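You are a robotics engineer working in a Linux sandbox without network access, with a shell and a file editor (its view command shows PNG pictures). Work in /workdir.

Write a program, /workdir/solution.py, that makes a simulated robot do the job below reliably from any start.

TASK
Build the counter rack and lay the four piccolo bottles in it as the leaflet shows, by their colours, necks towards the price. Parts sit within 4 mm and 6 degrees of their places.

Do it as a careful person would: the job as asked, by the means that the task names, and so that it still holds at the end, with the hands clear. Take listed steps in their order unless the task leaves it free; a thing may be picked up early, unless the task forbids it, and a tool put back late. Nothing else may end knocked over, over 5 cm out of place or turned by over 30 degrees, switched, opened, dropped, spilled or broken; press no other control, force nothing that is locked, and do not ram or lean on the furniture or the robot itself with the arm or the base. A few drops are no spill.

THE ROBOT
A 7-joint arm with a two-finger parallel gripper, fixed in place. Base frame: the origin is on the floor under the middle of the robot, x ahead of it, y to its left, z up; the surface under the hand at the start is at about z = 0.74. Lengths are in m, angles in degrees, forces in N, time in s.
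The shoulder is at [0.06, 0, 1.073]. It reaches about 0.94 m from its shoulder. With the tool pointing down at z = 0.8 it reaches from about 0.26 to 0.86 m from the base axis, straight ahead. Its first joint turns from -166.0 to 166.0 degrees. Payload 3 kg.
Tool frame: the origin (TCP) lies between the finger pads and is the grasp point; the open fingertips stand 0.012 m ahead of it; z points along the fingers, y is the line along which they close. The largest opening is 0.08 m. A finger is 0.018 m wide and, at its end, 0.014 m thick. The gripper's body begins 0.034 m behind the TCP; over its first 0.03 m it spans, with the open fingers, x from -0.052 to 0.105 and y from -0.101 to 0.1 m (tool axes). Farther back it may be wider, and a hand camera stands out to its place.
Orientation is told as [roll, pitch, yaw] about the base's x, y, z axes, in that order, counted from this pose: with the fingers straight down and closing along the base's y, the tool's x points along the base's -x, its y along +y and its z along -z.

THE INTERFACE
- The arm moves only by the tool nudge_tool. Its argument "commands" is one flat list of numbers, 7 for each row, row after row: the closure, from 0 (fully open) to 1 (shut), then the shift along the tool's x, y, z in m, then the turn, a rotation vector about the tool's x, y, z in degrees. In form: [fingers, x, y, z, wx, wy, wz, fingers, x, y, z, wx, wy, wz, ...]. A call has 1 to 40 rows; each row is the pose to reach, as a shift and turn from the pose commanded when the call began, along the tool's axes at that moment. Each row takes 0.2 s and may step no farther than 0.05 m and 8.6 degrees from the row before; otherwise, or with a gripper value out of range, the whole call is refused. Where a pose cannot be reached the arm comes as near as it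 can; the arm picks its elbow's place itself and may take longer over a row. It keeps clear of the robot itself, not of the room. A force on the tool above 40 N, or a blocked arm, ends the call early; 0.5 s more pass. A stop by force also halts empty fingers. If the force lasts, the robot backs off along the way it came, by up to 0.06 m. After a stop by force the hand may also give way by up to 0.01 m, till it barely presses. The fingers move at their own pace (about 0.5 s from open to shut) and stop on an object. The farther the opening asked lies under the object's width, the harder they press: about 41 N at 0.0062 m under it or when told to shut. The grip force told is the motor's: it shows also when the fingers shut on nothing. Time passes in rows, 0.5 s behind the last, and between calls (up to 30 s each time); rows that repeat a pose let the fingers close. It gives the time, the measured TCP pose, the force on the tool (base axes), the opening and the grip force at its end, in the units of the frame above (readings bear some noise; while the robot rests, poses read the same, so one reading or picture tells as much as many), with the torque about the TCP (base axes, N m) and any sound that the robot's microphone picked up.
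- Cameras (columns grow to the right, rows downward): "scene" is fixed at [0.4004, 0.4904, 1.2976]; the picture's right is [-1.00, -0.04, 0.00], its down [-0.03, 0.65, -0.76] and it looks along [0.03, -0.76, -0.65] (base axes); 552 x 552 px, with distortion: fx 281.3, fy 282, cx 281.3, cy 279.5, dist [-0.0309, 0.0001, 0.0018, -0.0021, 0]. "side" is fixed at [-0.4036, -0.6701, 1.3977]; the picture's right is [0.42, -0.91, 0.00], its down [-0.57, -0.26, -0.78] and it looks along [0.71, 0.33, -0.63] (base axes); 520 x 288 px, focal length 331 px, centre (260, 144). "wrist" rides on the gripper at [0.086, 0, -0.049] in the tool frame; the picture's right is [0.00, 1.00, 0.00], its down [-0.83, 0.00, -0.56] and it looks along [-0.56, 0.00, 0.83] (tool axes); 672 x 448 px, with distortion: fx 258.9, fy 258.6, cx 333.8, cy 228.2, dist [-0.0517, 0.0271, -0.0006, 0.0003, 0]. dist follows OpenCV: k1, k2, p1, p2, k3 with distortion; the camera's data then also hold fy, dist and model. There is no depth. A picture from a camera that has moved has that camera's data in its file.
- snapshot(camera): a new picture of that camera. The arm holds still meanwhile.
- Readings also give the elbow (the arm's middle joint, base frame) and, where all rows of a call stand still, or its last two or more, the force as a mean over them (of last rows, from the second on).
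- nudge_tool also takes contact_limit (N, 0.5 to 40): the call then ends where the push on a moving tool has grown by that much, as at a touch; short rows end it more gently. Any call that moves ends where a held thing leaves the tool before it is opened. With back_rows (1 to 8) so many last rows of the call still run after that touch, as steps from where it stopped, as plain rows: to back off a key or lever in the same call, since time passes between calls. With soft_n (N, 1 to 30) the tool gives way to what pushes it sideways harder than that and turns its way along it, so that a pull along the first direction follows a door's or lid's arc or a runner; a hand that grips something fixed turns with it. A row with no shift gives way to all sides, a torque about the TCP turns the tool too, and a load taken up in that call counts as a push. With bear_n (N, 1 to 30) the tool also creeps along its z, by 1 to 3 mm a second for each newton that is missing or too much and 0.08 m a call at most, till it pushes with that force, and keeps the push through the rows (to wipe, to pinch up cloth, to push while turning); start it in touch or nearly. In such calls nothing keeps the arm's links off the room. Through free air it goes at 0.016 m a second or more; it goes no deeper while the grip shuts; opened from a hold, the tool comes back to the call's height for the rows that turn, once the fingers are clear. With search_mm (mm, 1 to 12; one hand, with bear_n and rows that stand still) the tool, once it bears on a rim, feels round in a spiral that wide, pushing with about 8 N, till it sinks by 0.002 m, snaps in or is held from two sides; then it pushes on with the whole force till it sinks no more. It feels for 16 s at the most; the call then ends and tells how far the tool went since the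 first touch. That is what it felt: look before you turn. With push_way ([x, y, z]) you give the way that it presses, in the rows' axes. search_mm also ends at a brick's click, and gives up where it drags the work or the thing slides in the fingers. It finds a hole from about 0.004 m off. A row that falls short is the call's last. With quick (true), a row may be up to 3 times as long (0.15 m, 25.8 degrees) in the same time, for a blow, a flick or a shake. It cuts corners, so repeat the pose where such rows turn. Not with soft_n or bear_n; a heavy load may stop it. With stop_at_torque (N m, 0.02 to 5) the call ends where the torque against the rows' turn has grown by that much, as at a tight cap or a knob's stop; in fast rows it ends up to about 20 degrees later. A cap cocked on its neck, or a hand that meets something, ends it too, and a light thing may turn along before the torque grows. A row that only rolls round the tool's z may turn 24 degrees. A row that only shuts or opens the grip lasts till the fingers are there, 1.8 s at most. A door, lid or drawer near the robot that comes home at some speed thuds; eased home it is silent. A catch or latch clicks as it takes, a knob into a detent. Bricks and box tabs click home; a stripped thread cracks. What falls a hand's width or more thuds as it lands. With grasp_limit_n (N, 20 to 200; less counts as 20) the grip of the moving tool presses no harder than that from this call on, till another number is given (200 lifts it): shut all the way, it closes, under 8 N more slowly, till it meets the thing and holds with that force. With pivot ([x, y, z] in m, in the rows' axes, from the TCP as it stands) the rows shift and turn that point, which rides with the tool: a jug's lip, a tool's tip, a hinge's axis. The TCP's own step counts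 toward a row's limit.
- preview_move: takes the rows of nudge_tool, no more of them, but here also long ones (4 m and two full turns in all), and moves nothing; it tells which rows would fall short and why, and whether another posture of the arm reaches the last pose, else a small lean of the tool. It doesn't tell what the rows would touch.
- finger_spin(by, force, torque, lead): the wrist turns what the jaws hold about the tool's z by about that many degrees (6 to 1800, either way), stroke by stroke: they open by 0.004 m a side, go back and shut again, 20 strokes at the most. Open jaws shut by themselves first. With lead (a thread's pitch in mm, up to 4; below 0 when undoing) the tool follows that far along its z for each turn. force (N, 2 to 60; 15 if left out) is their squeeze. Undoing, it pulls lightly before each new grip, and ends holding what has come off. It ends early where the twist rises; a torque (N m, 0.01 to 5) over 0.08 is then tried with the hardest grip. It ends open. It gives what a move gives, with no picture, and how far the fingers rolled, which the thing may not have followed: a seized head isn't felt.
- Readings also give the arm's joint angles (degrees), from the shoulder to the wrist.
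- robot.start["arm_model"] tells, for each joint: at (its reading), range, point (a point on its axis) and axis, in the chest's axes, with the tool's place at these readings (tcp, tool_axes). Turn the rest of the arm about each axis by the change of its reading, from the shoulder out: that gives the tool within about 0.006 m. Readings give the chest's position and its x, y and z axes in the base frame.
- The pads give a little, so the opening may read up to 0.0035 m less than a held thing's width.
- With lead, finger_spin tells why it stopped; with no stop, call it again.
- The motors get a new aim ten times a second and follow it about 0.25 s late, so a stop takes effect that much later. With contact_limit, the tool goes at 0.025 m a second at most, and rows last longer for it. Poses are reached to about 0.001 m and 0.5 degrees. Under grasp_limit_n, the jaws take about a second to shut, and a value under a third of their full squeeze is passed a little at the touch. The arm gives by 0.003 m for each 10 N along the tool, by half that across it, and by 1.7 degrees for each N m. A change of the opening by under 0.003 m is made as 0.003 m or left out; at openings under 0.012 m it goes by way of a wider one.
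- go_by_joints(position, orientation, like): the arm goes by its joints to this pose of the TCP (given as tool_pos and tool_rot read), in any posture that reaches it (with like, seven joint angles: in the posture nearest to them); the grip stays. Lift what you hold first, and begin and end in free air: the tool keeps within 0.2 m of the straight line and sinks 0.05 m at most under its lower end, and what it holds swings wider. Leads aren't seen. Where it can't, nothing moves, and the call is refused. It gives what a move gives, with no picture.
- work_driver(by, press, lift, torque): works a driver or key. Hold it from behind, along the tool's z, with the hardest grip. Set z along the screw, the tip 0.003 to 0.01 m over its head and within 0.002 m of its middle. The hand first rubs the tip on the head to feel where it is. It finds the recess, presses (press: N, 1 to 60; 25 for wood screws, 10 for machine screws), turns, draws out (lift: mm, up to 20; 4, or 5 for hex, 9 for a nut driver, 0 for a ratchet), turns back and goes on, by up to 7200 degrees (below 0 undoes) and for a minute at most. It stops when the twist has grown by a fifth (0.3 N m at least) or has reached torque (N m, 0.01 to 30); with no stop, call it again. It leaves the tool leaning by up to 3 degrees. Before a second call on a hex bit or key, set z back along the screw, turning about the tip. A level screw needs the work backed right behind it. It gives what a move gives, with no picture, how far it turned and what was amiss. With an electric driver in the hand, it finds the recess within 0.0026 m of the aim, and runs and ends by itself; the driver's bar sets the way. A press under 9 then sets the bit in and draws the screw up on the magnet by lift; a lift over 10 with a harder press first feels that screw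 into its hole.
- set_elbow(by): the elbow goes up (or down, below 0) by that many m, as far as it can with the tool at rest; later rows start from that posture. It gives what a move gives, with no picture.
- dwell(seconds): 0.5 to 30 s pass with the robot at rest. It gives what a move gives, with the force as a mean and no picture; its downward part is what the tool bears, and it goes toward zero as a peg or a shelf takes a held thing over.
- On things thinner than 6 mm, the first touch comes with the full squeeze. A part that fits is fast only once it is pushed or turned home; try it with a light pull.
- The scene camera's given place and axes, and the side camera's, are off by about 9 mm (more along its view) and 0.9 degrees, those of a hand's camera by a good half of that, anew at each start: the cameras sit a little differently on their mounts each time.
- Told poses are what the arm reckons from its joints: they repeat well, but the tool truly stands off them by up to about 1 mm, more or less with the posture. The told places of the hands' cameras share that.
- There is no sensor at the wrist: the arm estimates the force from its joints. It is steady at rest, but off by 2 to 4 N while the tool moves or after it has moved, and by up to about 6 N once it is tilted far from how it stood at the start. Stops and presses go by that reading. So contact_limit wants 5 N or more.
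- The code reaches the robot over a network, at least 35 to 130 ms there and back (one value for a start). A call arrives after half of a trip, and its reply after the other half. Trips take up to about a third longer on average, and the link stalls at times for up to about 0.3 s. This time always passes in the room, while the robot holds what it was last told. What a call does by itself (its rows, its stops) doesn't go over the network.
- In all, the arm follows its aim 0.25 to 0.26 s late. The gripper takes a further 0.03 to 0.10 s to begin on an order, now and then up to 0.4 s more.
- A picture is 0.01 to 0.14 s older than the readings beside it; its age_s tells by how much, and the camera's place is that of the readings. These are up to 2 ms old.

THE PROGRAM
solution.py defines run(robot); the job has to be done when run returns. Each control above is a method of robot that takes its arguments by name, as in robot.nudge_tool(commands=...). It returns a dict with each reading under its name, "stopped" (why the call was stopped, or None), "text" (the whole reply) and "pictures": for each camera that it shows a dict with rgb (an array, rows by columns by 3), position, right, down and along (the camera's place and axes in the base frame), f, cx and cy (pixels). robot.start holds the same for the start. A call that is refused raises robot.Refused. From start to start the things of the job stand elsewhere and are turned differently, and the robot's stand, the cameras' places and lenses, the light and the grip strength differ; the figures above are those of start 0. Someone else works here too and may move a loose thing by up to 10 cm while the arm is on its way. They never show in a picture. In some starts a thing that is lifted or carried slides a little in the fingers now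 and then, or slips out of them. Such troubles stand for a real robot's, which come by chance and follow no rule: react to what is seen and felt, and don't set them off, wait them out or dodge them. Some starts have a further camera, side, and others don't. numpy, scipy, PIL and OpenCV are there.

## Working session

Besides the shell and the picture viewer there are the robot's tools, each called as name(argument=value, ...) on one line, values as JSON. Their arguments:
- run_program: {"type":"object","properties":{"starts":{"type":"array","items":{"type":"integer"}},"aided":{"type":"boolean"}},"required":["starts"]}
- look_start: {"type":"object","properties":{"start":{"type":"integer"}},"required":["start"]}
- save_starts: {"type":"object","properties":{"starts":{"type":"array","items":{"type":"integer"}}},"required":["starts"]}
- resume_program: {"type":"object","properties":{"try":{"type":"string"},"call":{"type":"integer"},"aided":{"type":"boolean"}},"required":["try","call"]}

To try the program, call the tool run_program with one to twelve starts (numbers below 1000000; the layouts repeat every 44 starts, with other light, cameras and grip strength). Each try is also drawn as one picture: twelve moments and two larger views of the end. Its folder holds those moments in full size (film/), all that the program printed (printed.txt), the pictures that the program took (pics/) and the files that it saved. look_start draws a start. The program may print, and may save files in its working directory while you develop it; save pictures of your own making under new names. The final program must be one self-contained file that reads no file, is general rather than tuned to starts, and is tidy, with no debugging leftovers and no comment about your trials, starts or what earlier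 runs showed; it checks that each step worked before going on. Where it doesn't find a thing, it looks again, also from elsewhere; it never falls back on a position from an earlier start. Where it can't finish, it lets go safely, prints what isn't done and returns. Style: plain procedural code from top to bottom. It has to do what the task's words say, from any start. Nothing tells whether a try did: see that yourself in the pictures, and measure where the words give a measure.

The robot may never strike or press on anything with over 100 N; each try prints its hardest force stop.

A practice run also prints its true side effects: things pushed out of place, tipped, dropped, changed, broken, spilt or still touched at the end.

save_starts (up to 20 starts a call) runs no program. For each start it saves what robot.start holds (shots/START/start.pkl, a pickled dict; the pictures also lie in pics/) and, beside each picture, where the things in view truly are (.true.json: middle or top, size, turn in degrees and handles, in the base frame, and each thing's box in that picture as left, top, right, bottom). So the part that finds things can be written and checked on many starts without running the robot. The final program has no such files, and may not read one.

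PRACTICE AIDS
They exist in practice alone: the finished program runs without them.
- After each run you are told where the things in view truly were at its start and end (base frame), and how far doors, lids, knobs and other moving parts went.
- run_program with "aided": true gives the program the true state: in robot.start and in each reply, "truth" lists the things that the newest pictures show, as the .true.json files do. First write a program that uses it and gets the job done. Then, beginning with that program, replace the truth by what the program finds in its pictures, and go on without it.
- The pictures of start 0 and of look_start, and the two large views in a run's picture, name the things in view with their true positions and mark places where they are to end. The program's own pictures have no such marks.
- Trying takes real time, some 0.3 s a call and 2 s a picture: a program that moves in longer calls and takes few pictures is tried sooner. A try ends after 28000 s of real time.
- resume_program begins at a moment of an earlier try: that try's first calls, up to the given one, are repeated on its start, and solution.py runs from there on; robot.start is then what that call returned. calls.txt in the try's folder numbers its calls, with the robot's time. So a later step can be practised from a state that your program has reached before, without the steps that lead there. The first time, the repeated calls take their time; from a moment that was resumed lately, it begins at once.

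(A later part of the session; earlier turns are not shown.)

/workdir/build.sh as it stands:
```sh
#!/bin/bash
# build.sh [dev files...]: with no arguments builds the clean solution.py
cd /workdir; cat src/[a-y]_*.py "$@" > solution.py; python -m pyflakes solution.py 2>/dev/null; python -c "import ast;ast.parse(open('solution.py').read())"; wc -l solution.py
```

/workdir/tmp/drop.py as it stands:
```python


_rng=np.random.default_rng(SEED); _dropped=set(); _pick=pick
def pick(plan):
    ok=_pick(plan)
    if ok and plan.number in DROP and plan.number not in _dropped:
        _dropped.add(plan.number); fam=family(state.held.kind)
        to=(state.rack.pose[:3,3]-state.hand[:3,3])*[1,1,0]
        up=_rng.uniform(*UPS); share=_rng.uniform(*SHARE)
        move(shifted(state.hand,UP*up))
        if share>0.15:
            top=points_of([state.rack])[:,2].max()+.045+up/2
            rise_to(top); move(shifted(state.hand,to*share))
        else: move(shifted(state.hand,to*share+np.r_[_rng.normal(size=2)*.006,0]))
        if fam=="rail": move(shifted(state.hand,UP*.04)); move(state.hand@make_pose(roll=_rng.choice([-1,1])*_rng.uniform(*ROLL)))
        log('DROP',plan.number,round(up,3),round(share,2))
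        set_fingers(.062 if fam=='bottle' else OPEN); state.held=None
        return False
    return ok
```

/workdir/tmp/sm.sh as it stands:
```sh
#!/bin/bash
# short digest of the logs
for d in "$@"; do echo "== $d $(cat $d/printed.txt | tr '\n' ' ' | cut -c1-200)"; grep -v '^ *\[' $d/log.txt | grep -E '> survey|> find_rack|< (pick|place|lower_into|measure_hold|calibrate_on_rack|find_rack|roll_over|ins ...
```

run_program(starts=[1,4,5,9,19,20,21,23], aided=true)

```text
start 1: the program ran to its end; ended at 530 s after 342 calls; force stops 0; side effects: none; picture: runs/030_start1/film.png
truly, at the start (base frame, m): rack plinth middle [0.376, 0.492, 0.767], turned 26.0 degrees; rack post middle [0.616, 0.401, 0.798], turned -43.0 degrees; rack post middle [0.66, 0.361, 0.798], turned -43.0 degrees; rack post middle [0.704, 0.32, 0.798], turned -43.0 degrees; rack post middle [0.748, 0.279, 0.798], turned -43.0 degrees; low cradle rail middle [0.649, 0.308, 0.762], turned -44.0 degrees; tall cradle rail middle [0.56, 0.208, 0.768], turned -43.0 degrees; piccolo bottle middle [0.151, 0.688, 0.775], turned 38.0 degrees; piccolo bottle middle [0.092, 0.642, 0.775], turned 38.0 degrees; piccolo bottle middle [0.209, 0.733, 0.775], turned 38.0 degrees; piccolo bottle middle [0.268, 0.778, 0.775], turned 38.0 degrees; parts board middle [0.614, 0.267, 0.754], turned -43.0 degrees
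truly, at the end (base frame, m): rack plinth middle [0.376, 0.492, 0.767], turned 26.0 degrees; rack post middle [0.441, 0.587, 0.807], turned -7.0 degrees; rack post middle [0.491, 0.485, 0.807], turned -18.0 degrees; rack post middle [0.311, 0.397, 0.807], turned -8.0 degrees; rack post middle [0.262, 0.5, 0.807], turned -23.0 degrees; low cradle rail middle [0.351, 0.544, 0.849], turned 26.0 degrees; tall cradle rail middle [0.401, 0.441, 0.855], turned 26.0 degrees; piccolo bottle middle [0.339, 0.478, 0.796], turned 26.0 degrees; piccolo bottle middle [0.41, 0.515, 0.796], turned 26.0 degrees; piccolo bottle middle [0.338, 0.479, 0.876], turned 26.0 degrees; piccolo bottle middle [0.41, 0.514, 0.876], turned 26.0 degrees; leaflet middle [0.546, 0.787, 0.873], turned -37.0 degrees; parts board middle [0.614, 0.267, 0.754], turned -43.0 degrees
placed 10 pics 79 cpu 49 err 1 2 1 0 0 0 1 0 1 1

start 4: the program ran to its end; ended at 399 s after 300 calls; force stops 0; side effects: none; picture: runs/030_start4/film.png
truly, at the start (base frame, m): rack plinth middle [0.369, 0.429, 0.767], turned -20.0 degrees; rack post middle [0.582, 0.347, 0.798], turned -40.0 degrees; rack post middle [0.628, 0.308, 0.798], turned -40.0 degrees; rack post middle [0.674, 0.27, 0.798], turned -40.0 degrees; rack post middle [0.721, 0.232, 0.798], turned -40.0 degrees; low cradle rail middle [0.576, 0.219, 0.762], turned 138.0 degrees; tall cradle rail middle [0.536, 0.151, 0.768], turned -40.0 degrees; piccolo bottle middle [0.117, 0.637, 0.775], turned 37.0 degrees; piccolo bottle middle [0.058, 0.593, 0.775], turned 37.0 degrees; piccolo bottle middle [0.176, 0.682, 0.775], turned 37.0 degrees; piccolo bottle middle [0.236, 0.726, 0.775], turned 37.0 degrees; parts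 board middle [0.147, 0.657, 0.747], turned -53.0 degrees
truly, at the end (base frame, m): rack plinth middle [0.369, 0.429, 0.767], turned -20.0 degrees; rack post middle [0.482, 0.449, 0.807], turned -47.0 degrees; rack post middle [0.444, 0.342, 0.807], turned 1.0 degrees; rack post middle [0.294, 0.516, 0.807], turned -53.0 degrees; rack post middle [0.256, 0.409, 0.807], turned -5.0 degrees; low cradle rail middle [0.388, 0.482, 0.849], turned 160.0 degrees; tall cradle rail middle [0.35, 0.376, 0.855], turned -20.0 degrees; piccolo bottle middle [0.333, 0.446, 0.796], turned -20.0 degrees; piccolo bottle middle [0.408, 0.419, 0.796], turned -20.0 degrees; piccolo bottle middle [0.333, 0.447, 0.876], turned -20.0 degrees; piccolo bottle middle [0.408, 0.419, 0.876], turned -20.0 degrees; leaflet middle [0.664, 0.615, 0.873], turned -59.0 degrees; parts board middle [0.587, 0.212, 0.754], turned -40.0 degrees
placed 10 pics 69 cpu 45 err 0 0 1 1 1 1 1 1 1 0

start 5: the program ran to its end; ended at 422 s after 297 calls; force stops 0; side effects: none; picture: runs/030_start5/film.png
truly, at the start (base frame, m): rack plinth middle [0.398, 0.39, 0.767], turned 78.0 degrees; rack post middle [0.619, 0.301, 0.798], turned -44.0 degrees; rack post middle [0.663, 0.259, 0.798], turned -44.0 degrees; rack post middle [0.706, 0.218, 0.798], turned -44.0 degrees; rack post middle [0.749, 0.176, 0.798], turned -44.0 degrees; low cradle rail middle [0.616, 0.184, 0.762], turned -63.0 degrees; tall cradle rail middle [0.56, 0.108, 0.768], turned -44.0 degrees; piccolo bottle middle [0.188, 0.61, 0.775], turned 46.0 degrees; piccolo bottle middle [0.137, 0.556, 0.775], turned 46.0 degrees; piccolo bottle middle [0.239, 0.663, 0.775], turned 46.0 degrees; piccolo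 bottle middle [0.29, 0.716, 0.775], turned 46.0 degrees; parts board middle [0.214, 0.634, 0.747], turned -44.0 degrees
truly, at the end (base frame, m): rack plinth middle [0.398, 0.39, 0.767], turned 78.0 degrees; rack post middle [0.476, 0.475, 0.807], turned 6.0 degrees; rack post middle [0.364, 0.5, 0.807], turned 25.0 degrees; rack post middle [0.432, 0.28, 0.807], turned -30.0 degrees; rack post middle [0.322, 0.305, 0.807], turned -13.0 degrees; low cradle rail middle [0.344, 0.403, 0.849], turned -102.0 degrees; tall cradle rail middle [0.454, 0.378, 0.855], turned 77.0 degrees; piccolo bottle middle [0.405, 0.43, 0.876], turned 78.0 degrees; piccolo bottle middle [0.387, 0.352, 0.876], turned 78.0 degrees; piccolo bottle middle [0.403, 0.43, 0.796], turned 78.0 degrees; piccolo bottle middle [0.387, 0.351, 0.796], turned 78.0 degrees; parts board middle [0.615, 0.166, 0.754], turned -44.0 degrees; leaflet middle [0.644, 0.658, 0.873], turned -51.0 degrees
placed 10 pics 70 cpu 43 err 1 1 1 1 1 2 2 0 1 3

start 9: the program ran to its end; ended at 488 s after 328 calls; force stops 0; side effects: none; picture: runs/030_start9/film.png
truly, at the start (base frame, m): rack plinth middle [0.441, 0.424, 0.767], turned -130.0 degrees; rack post middle [0.651, 0.292, 0.798], turned -46.0 degrees; rack post middle [0.693, 0.249, 0.798], turned -46.0 degrees; rack post middle [0.735, 0.206, 0.798], turned -46.0 degrees; rack post middle [0.777, 0.163, 0.798], turned -46.0 degrees; low cradle rail middle [0.65, 0.165, 0.762], turned -46.0 degrees; tall cradle rail middle [0.575, 0.113, 0.768], turned 157.0 degrees; piccolo bottle middle [0.17, 0.597, 0.775], turned 49.0 degrees; piccolo bottle middle [0.121, 0.542, 0.775], turned 49.0 degrees; piccolo bottle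 middle [0.219, 0.653, 0.775], turned 49.0 degrees; piccolo bottle middle [0.268, 0.708, 0.775], turned 49.0 degrees; parts board middle [0.643, 0.158, 0.754], turned -46.0 degrees; leaflet middle [0.72, 0.54, 0.873], turned -49.0 degrees
truly, at the end (base frame, m): rack plinth middle [0.441, 0.425, 0.767], turned -130.0 degrees; rack post middle [0.463, 0.538, 0.807], turned -37.0 degrees; rack post middle [0.549, 0.464, 0.807], turned -2.0 degrees; rack post middle [0.333, 0.386, 0.807], turned -14.0 degrees; rack post middle [0.42, 0.312, 0.807], turned 6.0 degrees; low cradle rail middle [0.485, 0.388, 0.849], turned 50.0 degrees; tall cradle rail middle [0.398, 0.462, 0.855], turned -130.0 degrees; piccolo bottle middle [0.418, 0.393, 0.876], turned -131.0 degrees; piccolo bottle middle [0.47, 0.454, 0.876], turned -131.0 degrees; piccolo bottle middle [0.418, 0.392, 0.796], turned -130.0 degrees; piccolo bottle middle [0.47, 0.453, 0.796], turned -130.0 degrees; leaflet middle [0.72, 0.54, 0.873], turned -49.0 degrees; parts board middle [0.643, 0.158, 0.754], turned -46.0 degrees
placed 10 pics 74 cpu 44 err 0 0 1 0 1 1 0 1 1 1

start 19: the program ran to its end; ended at 549 s after 328 calls; force stops 0; side effects: none; picture: runs/030_start19/film.png
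truly, at the start (base frame, m): rack plinth middle [0.332, 0.37, 0.767], turned -134.0 degrees; rack post middle [0.576, 0.316, 0.798], turned -54.0 degrees; rack post middle [0.61, 0.267, 0.798], turned -54.0 degrees; rack post middle [0.645, 0.219, 0.798], turned -54.0 degrees; rack post middle [0.68, 0.17, 0.798], turned -54.0 degrees; low cradle rail middle [0.564, 0.206, 0.762], turned 106.0 degrees; tall cradle rail middle [0.482, 0.138, 0.768], turned -54.0 degrees; piccolo bottle middle [0.119, 0.554, 0.775], turned 41.0 degrees; piccolo bottle middle [0.063, 0.505, 0.775], turned 41.0 degrees; piccolo bottle middle [0.175, 0.602, 0.775], turned 41.0 degrees; piccolo bottle middle [0.231, 0.651, 0.775], turned 41.0 degrees; parts board middle [0.147, 0.576, 0.747], turned -49.0 degrees
truly, at the end (base frame, m): rack plinth middle [0.332, 0.37, 0.767], turned -134.0 degrees; rack post middle [0.36, 0.481, 0.807], turned -55.0 degrees; rack post middle [0.443, 0.402, 0.807], turned -4.0 degrees; rack post middle [0.221, 0.338, 0.807], turned 17.0 degrees; rack post middle [0.304, 0.259, 0.807], turned -23.0 degrees; low cradle rail middle [0.373, 0.331, 0.849], turned 46.0 degrees; tall cradle rail middle [0.291, 0.41, 0.855], turned 46.0 degrees; piccolo bottle middle [0.362, 0.397, 0.796], turned -134.0 degrees; piccolo bottle middle [0.307, 0.339, 0.796], turned -134.0 degrees; piccolo bottle middle [0.363, 0.397, 0.876], turned -134.0 degrees; piccolo bottle middle [0.307, 0.34, 0.876], turned -134.0 degrees; parts board middle [0.547, 0.185, 0.754], turned -54.0 degrees; leaflet middle [0.463, 0.719, 0.873], turned -35.0 degrees
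placed 10 pics 75 cpu 52 err 1 1 1 1 1 1 1 0 1 2

start 20: the program ran to its end; ended at 507 s after 320 calls; force stops 0; side effects: none; picture: runs/030_start20/film.png
truly, at the start (base frame, m): rack plinth middle [0.347, 0.368, 0.767], turned -35.0 degrees; rack post middle [0.587, 0.282, 0.798], turned -35.0 degrees; rack post middle [0.636, 0.247, 0.798], turned -35.0 degrees; rack post middle [0.685, 0.213, 0.798], turned -35.0 degrees; rack post middle [0.734, 0.178, 0.798], turned -35.0 degrees; low cradle rail middle [0.619, 0.198, 0.762], turned 151.0 degrees; tall cradle rail middle [0.57, 0.085, 0.768], turned 151.0 degrees; piccolo bottle middle [0.108, 0.584, 0.775], turned 54.0 degrees; piccolo bottle middle [0.064, 0.525, 0.775], turned 54.0 degrees; piccolo bottle middle [0.151, 0.644, 0.775], turned 54.0 degrees; piccolo bottle middle [0.195, 0.704, 0.775], turned 54.0 degrees; parts board middle [0.13, 0.612, 0.747], turned -36.0 degrees
truly, at the end (base frame, m): rack plinth middle [0.348, 0.369, 0.767], turned -35.0 degrees; rack post middle [0.462, 0.357, 0.807], turned 52.0 degrees; rack post middle [0.397, 0.265, 0.807], turned -4.0 degrees; rack post middle [0.298, 0.472, 0.807], turned 75.0 degrees; rack post middle [0.233, 0.38, 0.807], turned 5.0 degrees; low cradle rail middle [0.38, 0.415, 0.849], turned -35.0 degrees; tall cradle rail middle [0.315, 0.322, 0.855], turned -35.0 degrees; piccolo bottle middle [0.383, 0.349, 0.876], turned -35.0 degrees; piccolo bottle middle [0.317, 0.394, 0.876], turned -35.0 degrees; piccolo bottle middle [0.382, 0.349, 0.796], turned -35.0 degrees; piccolo bottle middle [0.317, 0.395, 0.796], turned -35.0 degrees; leaflet middle [0.616, 0.604, 0.873], turned -41.0 degrees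; parts board middle [0.603, 0.148, 0.754], turned -35.0 degrees
placed 10 pics 74 cpu 44 err 1 1 1 1 1 0 1 0 1 0

start 21: the program ran to its end; ended at 476 s after 325 calls; force stops 0; side effects: none; picture: runs/030_start21/film.png
truly, at the start (base frame, m): rack plinth middle [0.511, 0.382, 0.767], turned 52.0 degrees; rack post middle [0.722, 0.285, 0.798], turned -46.0 degrees; rack post middle [0.764, 0.242, 0.798], turned -46.0 degrees; rack post middle [0.806, 0.199, 0.798], turned -46.0 degrees; rack post middle [0.848, 0.156, 0.798], turned -46.0 degrees; low cradle rail middle [0.707, 0.182, 0.762], turned -71.0 degrees; tall cradle rail middle [0.656, 0.095, 0.768], turned -46.0 degrees; piccolo bottle middle [0.242, 0.62, 0.775], turned 47.0 degrees; piccolo bottle middle [0.192, 0.565, 0.775], turned 47.0 degrees; piccolo bottle middle [0.293, 0.674, 0.775], turned 47.0 degrees; piccolo bottle middle [0.343, 0.728, 0.775], turned 47.0 degrees; parts board middle [0.713, 0.151, 0.754], turned -46.0 degrees
truly, at the end (base frame, m): rack plinth middle [0.511, 0.382, 0.767], turned 52.0 degrees; rack post middle [0.618, 0.425, 0.807], turned -32.0 degrees; rack post middle [0.495, 0.267, 0.807], turned -42.0 degrees; rack post middle [0.528, 0.496, 0.807], turned -8.0 degrees; rack post middle [0.405, 0.338, 0.807], turned -20.0 degrees; low cradle rail middle [0.467, 0.416, 0.849], turned -128.0 degrees; tall cradle rail middle [0.557, 0.347, 0.855], turned 52.0 degrees; piccolo bottle middle [0.484, 0.352, 0.796], turned 52.0 degrees; piccolo bottle middle [0.532, 0.416, 0.796], turned 52.0 degrees; piccolo bottle middle [0.484, 0.353, 0.876], turned 52.0 degrees; piccolo bottle middle [0.533, 0.415, 0.876], turned 52.0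 degrees; leaflet middle [0.788, 0.558, 0.873], turned -52.0 degrees; parts board middle [0.713, 0.151, 0.754], turned -46.0 degrees
placed 10 pics 74 cpu 49 err 1 0 1 0 1 1 1 1 1 1

start 23: the program ran to its end; ended at 428 s after 306 calls; force stops 0; side effects: none; picture: runs/030_start23/film.png
truly, at the start (base frame, m): rack plinth middle [0.393, 0.432, 0.767], turned -115.0 degrees; rack post middle [0.625, 0.329, 0.798], turned -47.0 degrees; rack post middle [0.666, 0.285, 0.798], turned -47.0 degrees; rack post middle [0.707, 0.241, 0.798], turned -47.0 degrees; rack post middle [0.747, 0.197, 0.798], turned -47.0 degrees; low cradle rail middle [0.62, 0.202, 0.762], turned -47.0 degrees; tall cradle rail middle [0.554, 0.14, 0.768], turned -47.0 degrees; piccolo bottle middle [0.129, 0.65, 0.775], turned 45.0 degrees; piccolo bottle middle [0.076, 0.597, 0.775], turned 45.0 degrees; piccolo bottle middle [0.181, 0.702, 0.775], turned 45.0 degrees; piccolo bottle middle [0.234, 0.754, 0.775], turned 45.0 degrees; parts board middle [0.613, 0.195, 0.754], turned -47.0 degrees
truly, at the end (base frame, m): rack plinth middle [0.393, 0.432, 0.767], turned -115.0 degrees; rack post middle [0.487, 0.499, 0.807], turned 4.0 degrees; rack post middle [0.383, 0.547, 0.807], turned 8.0 degrees; rack post middle [0.299, 0.365, 0.807], turned -17.0 degrees; rack post middle [0.403, 0.317, 0.807], turned -12.0 degrees; low cradle rail middle [0.445, 0.409, 0.849], turned 65.0 degrees; tall cradle rail middle [0.342, 0.456, 0.855], turned 65.0 degrees; piccolo bottle middle [0.413, 0.467, 0.796], turned -115.0 degrees; piccolo bottle middle [0.381, 0.394, 0.796], turned -115.0 degrees; piccolo bottle middle [0.414, 0.467, 0.876], turned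 -115.0 degrees; piccolo bottle middle [0.38, 0.394, 0.876], turned -115.0 degrees; leaflet middle [0.628, 0.664, 0.873], turned -37.0 degrees; parts board middle [0.613, 0.195, 0.754], turned -47.0 degrees
placed 10 pics 69 cpu 42 err 1 1 0 1 1 0 1 1 1 0
```

```bash
cd /workdir && tmp/sm.sh runs/030_*; tail -62 runs/030_start5/log.txt | sed 's/ q \[[^]]*\]//' | cut -c1-190
```

```text
== runs/030_start1 placed 10 pics 79 cpu 49 err 1 2 1 0 0 0 1 0 1 1 
      1  > find_rack [0, 45, -45 ..7]
      1  > survey
      1  < pick False cpu0.2 
      1  > survey [0.7  0.32 0.85]
      1  < pick False cpu0.2 
      1  > survey [0.56 0.21 0.84]
      1   < line_up None  
      1  < place False cpu0.0 
      1  > survey [0.53 0.2  0.91]
picks 13 search 0
== runs/030_start19 placed 10 pics 75 cpu 52 err 1 1 1 1 1 1 1 0 1 2 
      1  > find_rack [45, 0, -45 ..7]
      1  > survey
      1  < pick False cpu0.3 
      1  > survey [0.22 0.67 0.81]
      1  < pick False cpu0.1 
      1  > survey [0.58 0.33 0.89]
picks 12 search 0
== runs/030_start20 placed 10 pics 74 cpu 44 err 1 1 1 1 1 0 1 0 1 0 
      1  > find_rack [45, 0, -45 ..7]
      1  > survey
      1   < line_up None  
      1  < place False cpu0.0 
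      1  > survey [0.13 0.66 0.87]
picks 11 search 0
== runs/030_start21 placed 10 pics 74 cpu 49 err 1 0 1 0 1 1 1 1 1 1 
      1  > find_rack [0, -45, 45 ..7]
      1  > survey
      1  < pick False cpu0.3 
      1  > survey [0.28 0.69 0.81]
picks 11 search 0
== runs/030_start23 placed 10 pics 69 cpu 42 err 1 1 0 1 1 0 1 1 1 0 
      1  > find_rack [45, 0, -45 ..7]
      1  > survey
picks 10 search 0
== runs/030_start4 placed 10 pics 69 cpu 45 err 0 0 1 1 1 1 1 1 1 0 
      1  > find_rack [45, 0, -45 ..7]
      1  > survey
picks 10 search 0
== runs/030_start5 placed 10 pics 70 cpu 43 err 1 1 1 1 1 2 2 0 1 3 
      1  > find_rack [45, 0, -45 ..7]
      1  > survey
picks 10 search 0
== runs/030_start9 placed 10 pics 74 cpu 44 err 0 0 1 0 1 1 0 1 1 1 
      1  > find_rack [45, 0, -45 ..7]
      1  > survey
      1  < pick False cpu0.3 
      1  > survey [0.57 0.11 0.81]
picks 11 search 0
   < best_fit green bottle(187.5 608.5 809.0 | 90.1 0.0 46.3) m+0.18/129  
  < measure_hold True  (19.2 0.7 0.8 | -89.8 0.4 -90.0)
 < pick True cpu0.3 
 > place 9
   [276] t 393.3 5  [0.1733, 0.6222, 0.9489] [0.4, 0.1, 136.3] F [0.1, -0.2, -5.0] w 0.0515  
   [277] t 395.8 9  [0.3846, 0.4339, 0.9506] [0.2, 0.5, 167.4] F [-0.4, 0.8, -5.4] w 0.0515  
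   [278] t 396.8 2  [0.3847, 0.4337, 0.945] [0.6, 0.2, 167.4] F [0.3, -0.3, -4.7] w 0.0515  
   [279] pic 66
    < best_fit green bottle(403.2 428.7 944.3 | 90.0 0.2 77.4) m+0.26/129  
   < measure_hold True  (19.1 0.9 0.8 | -89.8 0.4 -90.0)
   < best_fit rack(398.4 389.4 738.6 | 0.4 0.2 77.3) m+0.09/848  
   [280] t 398.8 4  [0.3865, 0.4356, 0.8973] [0.3, -0.1, 167.4] F [-0.6, -0.5, -2.7] w 0.0515  
   [281] t 399.8 2  [0.3853, 0.4343, 0.897] [0.8, -0.4, 166.9] F [-0.3, 0.3, -3.5] w 0.0515  
   [282] t 400.9 2  [0.3858, 0.4347, 0.8973] [0.4, 0.0, 167.5] F [-1.2, 0.6, -4.2] w 0.0515  
   [283] pic 67
    < best_fit green bottle(404.3 429.7 896.7 | 90.4 0.0 77.6) m+0.18/129  
   < measure_hold True  (19.2 0.9 0.6 | -89.6 0.4 -90.1)
   < best_fit rack(398.5 389.1 738.7 | 0.4 0.3 77.4) m+0.03/766  
   [284] t 402.4 2  [0.3854, 0.4346, 0.8918] [0.8, -0.3, 167.5] F [-0.9, 0.6, -3.0] w 0.0515  
   [285] t 403.4 2  [0.3867, 0.4346, 0.8921] [0.7, 0.2, 167.4] F [-0.8, 0.7, -3.5] w 0.0515  
   [286] t 404.5 2  [0.3857, 0.4355, 0.893] [0.7, 0.2, 167.4] F [-0.4, 0.0, -3.7] w 0.0515  
  < line_up (385.9 434.7 875.1 | 179.3 -0.0 -12.6)  
  > lower_into (385.9 434.7 875.1 | 179.3 -0.0 -12.6)
   [287] t 406.7 8 {'contact_limit': 10} [0.3857, 0.4346, 0.8768] [0.6, 0.2, 167.3] F [-0.4, -0.9, -2.1] w 0.0515 STOP stopped in row 8: the force on the tool changed by as much as was asked
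  < lower_into True cpu0.0 
  [288] t 408.1 3  [0.3857, 0.4346, 0.8768] [0.6, 0.2, 167.3] F [0.2, -0.3, 0.0] w 0.0616  
  [289] t 409.7 5  [0.386, 0.4358, 0.9517] [0.6, 0.2, 167.3] F [0.1, 0.7, -1.1] w 0.0616  
  [290] t 411.1 3  [0.386, 0.4358, 0.9517] [0.6, 0.2, 167.3] F [0.1, 0.7, -1.1] w 0.0795  
  TRUTH piccolo bottle [0.405, 0.43, 0.876] 78.0 90 11
  [291] pic 68
  > check_place 9 [view]
   < best_fit green bottle(405.1 429.1 876.3 | 89.4 -0.0 77.3) m+0.12/182  
   < best_fit rack(398.1 389.5 738.4 | 0.4 0.2 77.3) m+0.09/1049  
  < check_place True cpu0.6 
 < place True cpu1.6 
 > inspect_rack
  [292] t 412.9 2  [0.3858, 0.4355, 0.9894] [0.5, 0.2, 167.3] F [-0.7, 0.2, -1.3] w 0.0795  
  [293] t 416.9 17  [0.3649, 0.4586, 0.989] [-0.1, 12.2, 49.0] F [0.1, 1.2, -0.7] w 0.0795  
  [294] pic 69
  [295] t 418.7 5  [0.4715, 0.3664, 0.9893] [-0.1, 12.2, 49.1] F [0.1, 0.7, -0.8] w 0.0795  
  [296] pic 70
  < best_fit rack(398.7 389.8 738.5 | 0.1 0.2 77.4) m+0.08/1124  
  > check_place 8 [view, view]
   < best_fit pink bottle(387.2 351.7 875.2 | 90.2 0.3 77.3) m+0.16/206  
   < best_fit rack(398.8 389.8 738.6 | 0.0 0.2 77.4) m+0.10/916  
  < check_place True cpu0.6 
  > check_place 9 [view, view]
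   < best_fit green bottle(404.7 429.8 876.0 | 90.2 -0.1 77.3) m+0.10/173  
   < best_fit rack(398.7 389.8 738.7 | 0.0 0.2 77.4) m+0.13/948  
  < check_place True cpu0.6 
 < inspect_rack True cpu1.8 
 [297] t 421.8 3  [0.4712, 0.3663, 1.0504] [-0.1, 11.7, 49.1] F [0.7, 0.5, -2.0] w 0.0795  
 placed 0 green bottle (-40.0 3.1 56.9 | 89.3 0.3 -0.0)
 placed 1 pink bottle (40.0 4.3 56.7 | 89.6 0.1 -0.0)
 placed 2 post (-100.5 57.0 68.2 | -0.1 -0.1 -0.4)
 placed 3 post (99.2 57.5 68.4 | -0.1 -0.3 0.3)
 placed 4 post (-100.1 -56.8 67.7 | -0.1 -0.2 0.1)
 placed 5 post (99.2 -56.8 68.2 | -0.3 -0.5 -0.3)
 placed 6 low rail (0.3 56.8 97.0 | 0.1 -0.2 0.2)
 placed 7 tall rail (-0.1 -56.8 97.1 | -0.2 -0.2 -0.1)
 placed 8 pink bottle (-40.1 3.0 136.4 | 90.2 0.1 -0.1)
 placed 9 green bottle (39.9 3.0 137.4 | 90.1 -0.2 -0.0)
```

```bash
cd /workdir && for s in 1 19 20 21 9; do echo "=== $s"; grep -nE 'left the tool|< pick False|line_up None|TRUTH' runs/030_start$s/log.txt | grep -B2 -A2 -E 'left the tool|< pick False|line_up None' | sed -E 's/ q \[[^]]*\]//' | cut -c1-200; done
```

```text
=== 1
255:  TRUTH rack post [0.491, 0.485, 0.807] -18.0 0 22
306:  TRUTH rack post [0.262, 0.5, 0.807] -23.0 0 22
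328:  [166] t 243.3 5  [0.7034, 0.3217, 0.8535] [0.4, -0.2, 41.5] F [0.5, 2.0, 2.4] w 0.0 STOP stopped in row 5: the held thing left the tool; the commanded pose is now the measured one 
329: < pick False cpu0.2 
388:  TRUTH rack post [0.311, 0.397, 0.807] -8.0 0 21
439:  TRUTH low cradle rail [0.351, 0.544, 0.849] 26.0 0 22
451:  TRUTH tall cradle rail [0.535, 0.195, 0.768] -42.0 0 28
454: < pick False cpu0.2 
484:   [248] t 381.1 4  [0.5343, 0.1954, 0.9073] [-0.3, 0.4, -42.2] F [0.8, 0.8, 0.6] w 0.0 STOP stopped in row 4: the held thing left the tool; the commanded pose is now the measured one 
485:  < line_up None  
539:  TRUTH tall cradle rail [0.401, 0.441, 0.855] 26.0 0 22
590:  TRUTH piccolo bottle [0.338, 0.479, 0.876] 26.0 90 23
=== 19
4:  TRUTH leaflet [0.463, 0.719, 0.873] -35.0 0 9000
5:  TRUTH parts board [0.547, 0.185, 0.754] -54.0 0 559
78:  [30] t 65.4 5  [0.2172, 0.6665, 0.8132] [-0.1, 0.2, 130.9] F [2.2, -0.8, 0.5] w 0.0 STOP stopped in row 5: the held thing left the tool; the commanded pose is now the measured one 
79: < pick False cpu0.3 
142:  TRUTH piccolo bottle [0.362, 0.397, 0.796] -134.0 90 22
194:  TRUTH piccolo bottle [0.307, 0.339, 0.796] -134.0 90 21
208: < pick False cpu0.1 
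273:  TRUTH rack post [0.36, 0.481, 0.807] -55.0 0 22
325:  TRUTH rack post [0.443, 0.402, 0.807] -4.0 0 22
=== 20
11:  TRUTH parts board [0.603, 0.148, 0.754] -35.0 0 663
104:  TRUTH piccolo bottle [0.317, 0.395, 0.796] -35.0 90 22
130:   [58] t 94.9 3  [0.1347, 0.6565, 0.8713] [7.9, -0.1, 144.1] F [0.5, 1.5, -0.9] w 0.0 STOP stopped in row 3: the held thing left the tool; the commanded pose is now the measured one 
131:  < line_up None  
138:  TRUTH piccolo bottle [0.184, 0.659, 0.774] 49.0 93 36
194:  TRUTH piccolo bottle [0.382, 0.348, 0.796] -35.0 90 21
=== 21
415:  TRUTH low cradle rail [0.467, 0.416, 0.849] -128.0 0 21
466:  TRUTH tall cradle rail [0.557, 0.347, 0.855] 52.0 0 20
488:  [258] t 368.0 5  [0.2769, 0.6876, 0.8133] [-7.9, 0.0, 137.1] F [-0.7, -0.7, 0.9] w 0.0 STOP stopped in row 5: the held thing left the tool; the commanded pose is now the measured one 
489: < pick False cpu0.3 
543:  TRUTH piccolo bottle [0.484, 0.353, 0.876] 52.0 90 21
595:  TRUTH piccolo bottle [0.533, 0.415, 0.876] 52.0 90 13
=== 9
369:  TRUTH rack post [0.333, 0.386, 0.807] -14.0 0 21
420:  TRUTH low cradle rail [0.485, 0.388, 0.849] 50.0 0 21
442:  [235] t 334.6 5  [0.5747, 0.1136, 0.806] [-0.7, 0.0, -22.4] F [0.2, 1.1, -1.2] w 0.0 STOP stopped in row 5: the held thing left the tool; the commanded pose is now the measured one 
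443: < pick False cpu0.3 
496:  TRUTH tall cradle rail [0.398, 0.462, 0.855] -130.0 0 22
546:  TRUTH piccolo bottle [0.47, 0.453, 0.876] -131.0 90 20
```

```bash
cd /workdir && sed -n 440,486p runs/030_start1/log.txt | sed -E 's/ q \[[^]]*\]//' | cut -c1-170; echo ======; sed -n 196,226p runs/030_start19/log.txt | sed -E 's/ q \[[^]]*\]//' | cut -c1-170; echo =====; sed -n 122,170p runs/030_start20/log.txt | sed -E 's/ q \[[^]]*\]//' | cut -c1-170
```

```text
  [227] pic 53
  > check_place 6 [view]
   < best_fit low rail(350.3 544.4 836.5 | -0.2 -0.2 26.1) m+0.10/338  
   < best_fit rack(375.0 492.8 740.3 | 0.2 0.2 26.0) m+0.04/853  
  < check_place True cpu0.4 
 < place True cpu1.2 
 < plans [plan 4.2 #7 o0.036 tall rail(559.4 208.5 746.6 | -0.3 0.3 137.5) m+0.14/210 inhand(0.0 0.0 23.0 | 180.0 0.0 -0.0), plan 4.6 #7 o0.036 tall rail(559.4 208.5 746.
 > pick plan 4.2 #7 o0.036 tall rail(559.4 208.5 746.6 | -0.3 0.3 137.5) m+0.14/210 inhand(0.0 0.0 23.0 | 180.0 0.0 -0.0)
  [228] t 338.2 5  [0.3502, 0.5439, 1.0504] [-0.1, 0.4, 26.2] F [1.1, 1.0, 0.0] w 0.0796  
  [229] t 341.0 11  [0.5581, 0.2079, 1.049] [0.2, -0.2, -42.8] F [-0.3, 1.5, 2.2] w 0.0796  
  [230] t 349.9 7 {'contact_limit': 14} [0.5592, 0.2093, 0.8448] [0.5, -0.4, -42.4] F [1.3, 0.8, 1.0] w 0.0796  
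  TRUTH tall cradle rail [0.535, 0.195, 0.768] -42.0 0 28
  [231] pic 54
  < best_fit tall rail(559.5 208.6 746.4 | 0.3 -0.0 137.7) m-0.39/363  
 < pick False cpu0.2 
 [232] t 351.5 4  [0.5595, 0.2095, 0.95] [0.5, -0.4, -42.4] F [1.4, 0.3, 2.1] w 0.0796  
 [233] t 352.7 3  [0.5595, 0.2095, 0.9497] [0.4, -0.4, -42.4] F [1.3, 0.4, 2.0] w 0.0796  
 > survey [0.56 0.21 0.84]
  [234] t 354.3 5  [0.5592, 0.2095, 1.0846] [0.5, -0.4, -42.4] F [-0.2, -0.3, -0.7] w 0.0796  
  [235] t 356.9 10  [0.5972, 0.2257, 1.0838] [0.2, 19.9, 20.5] F [2.2, -0.5, 2.0] w 0.0796  
  [236] pic 55
 < survey None cpu0.9 
      tall rail(534.7 195.5 747.6 | 0.2 0.5 138.2) m+0.19/205
      pink bottle(209.3 733.9 773.3 | 89.4 0.1 37.5) m+0.19/83
      green bottle(267.2 778.8 774.1 | 90.5 0.0 38.5) m+0.17/82
 < plans [plan 4.2 #7 o0.036 tall rail(534.7 195.5 747.6 | 0.2 0.5 138.2) m+0.19/205 inhand(-0.0 0.0 23.0 | 180.0 0.0 -0.0), plan 4.6 #7 o0.036 tall rail(534.7 195.5 747.
 > pick plan 4.2 #7 o0.036 tall rail(534.7 195.5 747.6 | 0.2 0.5 138.2) m+0.19/205 inhand(-0.0 0.0 23.0 | 180.0 0.0 -0.0)
  [237] t 360.5 10  [0.5343, 0.1966, 1.0507] [-0.2, -0.4, -41.8] F [1.7, 0.4, 2.0] w 0.0796  
  [238] t 369.5 7 {'contact_limit': 14} [0.5341, 0.1948, 0.8449] [-0.2, -0.4, -41.7] F [1.4, 0.7, 1.0] w 0.0796  
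  [239] pic 56
  < best_fit tall rail(534.7 196.0 749.1 | 0.1 -0.2 138.1) m+0.17/358  
  [240] t 371.1 3  [0.534, 0.1947, 0.8449] [-0.4, -0.7, -41.7] F [-0.1, 0.1, 1.6] w 0.0362  
  [241] t 373.2 2 {'contact_limit': 14} [0.535, 0.1962, 0.8129] [0.0, 0.2, -41.8] F [0.6, -1.0, 2.0] w 0.0362  
  [242] t 374.2 2 {'contact_limit': 14} [0.5349, 0.1962, 0.8117] [0.0, 0.2, -41.8] F [0.8, -1.0, 2.4] w 0.0362  
  [243] t 376.6 9 {'contact_limit': 12} [0.5347, 0.1952, 0.7717] [-0.1, 0.3, -42.3] F [1.2, 1.8, 1.7] w 0.0362  
  [244] pic 57
  < best_fit tall rail(534.7 196.0 749.6 | 0.0 -0.2 138.0) m+0.06/227  
  [245] t 378.1 3  [0.5348, 0.1952, 0.772] [-0.5, 0.4, -42.3] F [1.1, 1.7, 2.2] w 0.0177  
  [246] t 379.7 5  [0.5348, 0.1955, 0.8072] [-0.5, 0.5, -42.3] F [1.5, 2.0, 0.3] w 0.0177  
  [247] pic 58
   < best_fit tall rail(534.3 196.3 783.9 | 0.0 -1.0 137.8) m+0.10/229  
  < measure_hold True  (0.7 0.4 23.3 | 179.5 0.5 -0.1)
 < pick True cpu0.3 
 > place 7
   [248] t 381.1 4  [0.5343, 0.1954, 0.9073] [-0.3, 0.4, -42.2] F [0.8, 0.8, 0.6] w 0.0 STOP stopped in row 4: the held thing left the tool; the commanded pose is now the
  < line_up None  
 < place False cpu0.0 
======
  > check_place 1 [view]
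   < best_fit pink bottle(307.2 338.6 795.8 | 89.7 0.0 -133.9) m+0.10/182  
   < best_fit rack(332.5 370.1 739.7 | 0.1 0.3 -133.9) m+0.04/921  
  < check_place True cpu0.4 
 < place True cpu0.9 
 < plans [plan -1.2 #4 o0.036 post(574.7 311.9 797.8 | -8.8 2.1 -0.2) m-0.04/96s inhand(0.0 0.0 17.0 | 180.0 0.0 -75.0), plan -1.2 #4 o0.036 post(574.7 311.9 797.8 | -8.8
 > pick plan -1.2 #4 o0.036 post(574.7 311.9 797.8 | -8.8 2.1 -0.2) m-0.04/96s inhand(0.0 0.0 17.0 | 180.0 0.0 -75.0)
  [91] t 170.7 6  [0.3219, 0.3235, 1.0506] [0.3, 0.6, -43.6] F [1.3, 0.2, -0.3] w 0.0796  
  [92] t 174.1 14  [0.5782, 0.3263, 1.0493] [-4.4, 8.1, 45.6] F [0.1, 0.2, -0.2] w 0.0796  
  [93] t 181.3 6 {'contact_limit': 14} [0.5789, 0.326, 0.8885] [-4.7, 7.7, 45.5] F [0.5, -0.1, 0.2] w 0.0796  
  [94] pic 24
  < best_fit post(573.6 311.9 797.4 | -8.0 2.4 -0.4) m-0.23/103  
 < pick False cpu0.1 
 [95] t 182.6 3  [0.5786, 0.3258, 0.9505] [-4.7, 7.6, 45.5] F [2.2, -0.8, 0.3] w 0.0796  
 [96] t 183.7 3  [0.5786, 0.3259, 0.9502] [-4.7, 7.7, 45.5] F [2.3, -0.8, 0.3] w 0.0796  
 > survey [0.58 0.33 0.89]
  [97] t 185.3 5  [0.5778, 0.3256, 1.0842] [-4.7, 7.4, 45.4] F [-0.2, -1.2, -1.4] w 0.0796  
  [98] t 186.9 5  [0.6108, 0.3431, 1.0842] [-0.1, 20.0, 29.3] F [0.8, -0.1, 0.4] w 0.0796  
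  [99] pic 25
  < best_fit post(679.8 170.1 798.8 | 0.1 0.0 -0.0) m+0.17/49  
  < best_fit post(609.7 267.6 800.9 | -0.2 -0.5 -0.0) m+0.12/45  
  < best_fit tall rail(480.9 137.5 746.6 | -0.2 0.2 125.7) m+0.16/238  
  < best_fit low rail(563.5 204.6 745.0 | -1.0 0.1 105.7) m+0.12/197  
  < best_fit post(644.7 218.9 800.2 | 0.0 -0.1 0.0) m+0.16/48  
 < survey None cpu0.6 
      green bottle(230.7 650.7 772.3 | 89.4 0.3 40.8) m+0.20/89
      post(575.2 316.2 800.4 | 0.1 -0.0 -0.0) m+0.20/41
      pink bottle(175.1 602.3 773.5 | 89.4 0.2 40.9) m+0.19/94
      post(679.1 170.7 800.5 | -0.0 -0.1 0.0) m+0.17/49
      post(644.7 218.8 799.8 | 0.1 -0.1 -0.0) m+0.17/47
      tall rail(480.9 137.5 746.6 | -0.2 0.2 125.7) m+0.16/238
=====
  < best_fit pink bottle(150.5 644.6 776.1 | 89.8 0.0 53.8) m+0.11/127  
  [55] t 92.3 3  [0.1347, 0.6563, 0.7758] [7.8, -0.1, 144.1] F [0.4, -0.1, -0.6] w 0.0514  
  [56] t 93.8 5  [0.1344, 0.6562, 0.811] [7.8, -0.1, 144.1] F [-0.3, 0.4, -5.3] w 0.0514  
  [57] pic 17
   < best_fit pink bottle(151.9 643.2 810.5 | 89.0 -0.0 54.0) m-0.09/125  
  < measure_hold True  (21.8 0.2 0.5 | -91.1 7.8 -89.9)
 < pick True cpu0.3 
 > place 1
   [58] t 94.9 3  [0.1347, 0.6565, 0.8713] [7.9, -0.1, 144.1] F [0.5, 1.5, -0.9] w 0.0 STOP stopped in row 3: the held thing left the tool; the commanded pose is now the 
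  < line_up None  
 < place False cpu0.0 
 [59] t 96.0 3  [0.1345, 0.6566, 0.9504] [7.9, -0.1, 144.1] F [0.3, 1.5, -1.4] w 0.0  
 [60] t 97.8 3  [0.1345, 0.6566, 0.9503] [8.0, -0.1, 144.1] F [0.2, 1.6, -1.2] w 0.0798  
 > survey [0.13 0.66 0.87]
  [61] t 99.3 5  [0.1345, 0.6564, 1.084] [7.9, -0.1, 144.1] F [0.9, 0.7, -0.9] w 0.0798  
  [62] t 102.5 12  [0.1424, 0.6877, 1.0826] [0.0, 19.9, 78.3] F [1.1, 1.5, -0.5] w 0.0798  
  TRUTH piccolo bottle [0.184, 0.659, 0.774] 49.0 93 36
  [63] pic 18
  < best_fit green bottle(107.5 584.3 774.2 | 89.6 0.1 53.8) m+0.25/98  
  < best_fit pink bottle(63.6 524.3 773.8 | 89.3 -0.1 53.8) m+0.14/107  
 < survey None cpu1.5 
      green bottle(107.5 584.3 774.2 | 89.6 0.1 53.8) m+0.25/98
      tall rail(570.9 84.0 747.4 | -0.6 0.4 150.5) m+0.21/209
      post(636.2 246.9 801.2 | -0.2 0.1 -0.0) m+0.18/44
      post(685.7 212.5 799.6 | -0.1 0.3 0.0) m+0.18/43
      pink bottle(184.1 658.7 772.4 | 90.5 0.1 46.0) m+0.16/91
      post(735.2 177.9 798.7 | -0.2 0.0 -0.0) m+0.15/43
      pink bottle(63.5 524.2 773.4 | 89.5 0.0 53.8) m+0.14/106
      low rail(620.6 199.3 746.3 | -3.0 0.5 151.2) m+0.13/181
      post(584.2 283.4 801.7 | 0.7 1.2 -0.0) m+0.11/54
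 < plans [plan 5.9 #1 o0.061 pink bottle(184.1 658.7 772.4 | 90.5 0.1 46.0) m+0.16/91 inhand(20.0 0.0 0.0 | -90.0 0.0 -90.0), plan 6.1 #1 o0.061 pink bottle(184.1 658.7 7
 > pick plan 5.9 #1 o0.061 pink bottle(184.1 658.7 772.4 | 90.5 0.1 46.0) m+0.16/91 inhand(20.0 0.0 0.0 | -90.0 0.0 -90.0)
  [64] t 107.0 10  [0.1701, 0.6728, 1.0505] [0.1, -0.4, 136.2] F [0.3, 0.3, -0.6] w 0.0798  
  [65] t 115.9 7 {'contact_limit': 14} [0.1703, 0.6718, 0.8474] [0.1, -0.4, 136.1] F [0.1, 1.2, -0.2] w 0.0798  
  [66] pic 19
  < best_fit pink bottle(183.4 658.3 775.7 | 92.1 0.2 46.4) m+0.13/185  
  [67] t 117.5 3  [0.1703, 0.6718, 0.8475] [0.1, -0.4, 136.1] F [0.2, 1.2, -0.3] w 0.0609  
  [68] t 119.5 2 {'contact_limit': 14} [0.1698, 0.6721, 0.8162] [-0.1, -2.5, 136.2] F [-0.1, 1.6, -0.4] w 0.0609  
  [69] t 120.4 2 {'contact_limit': 14} [0.1706, 0.6702, 0.8169] [0.0, -2.1, 136.5] F [0.6, 2.4, -0.1] w 0.0609  
  [70] t 121.4 2 {'contact_limit': 14} [0.17, 0.6712, 0.8167] [0.1, -2.0, 136.5] F [0.1, 1.4, -0.5] w 0.0609  
  [71] t 123.9 10 {'contact_limit': 12} [0.169, 0.6721, 0.7761] [0.1, -2.0, 136.5] F [0.0, 0.4, -1.2] w 0.0609  
  [72] pic 20
  < best_fit pink bottle(182.9 659.0 775.9 | 92.5 0.2 46.5) m+0.14/130  
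  [73] t 125.4 3  [0.1692, 0.6722, 0.776] [0.2, -2.1, 136.2] F [0.2, 1.5, -1.3] w 0.0514  
  [74] t 126.9 5  [0.1688, 0.6719, 0.8107] [0.2, -2.0, 136.3] F [1.0, -0.4, -5.5] w 0.0514  
  [75] pic 21
   < best_fit pink bottle(182.5 658.6 810.6 | 92.5 -0.0 46.6) m+0.15/130  
  < measure_hold True  (19.1 0.1 -0.6 | -89.5 0.2 -90.3)
 < pick True cpu0.3 
```

```bash
cd /workdir && cat > tmp/cfg.py <<'EOF'

SEED=int(time.time()*1000)%100000 if (time:=__import__('time')) else 0
DROP={0,2,4,6,7,8}; UPS=(.02,.10); SHARE=(0,.04); ROLL=(0,3)
FPICK={0,1,3,6,7,8}; FPLACE={0,1,4,6,9}
EOF
./build.sh tmp/devhook.py tmp/cfg.py tmp/drop.py
```

```text
1355 solution.py
```

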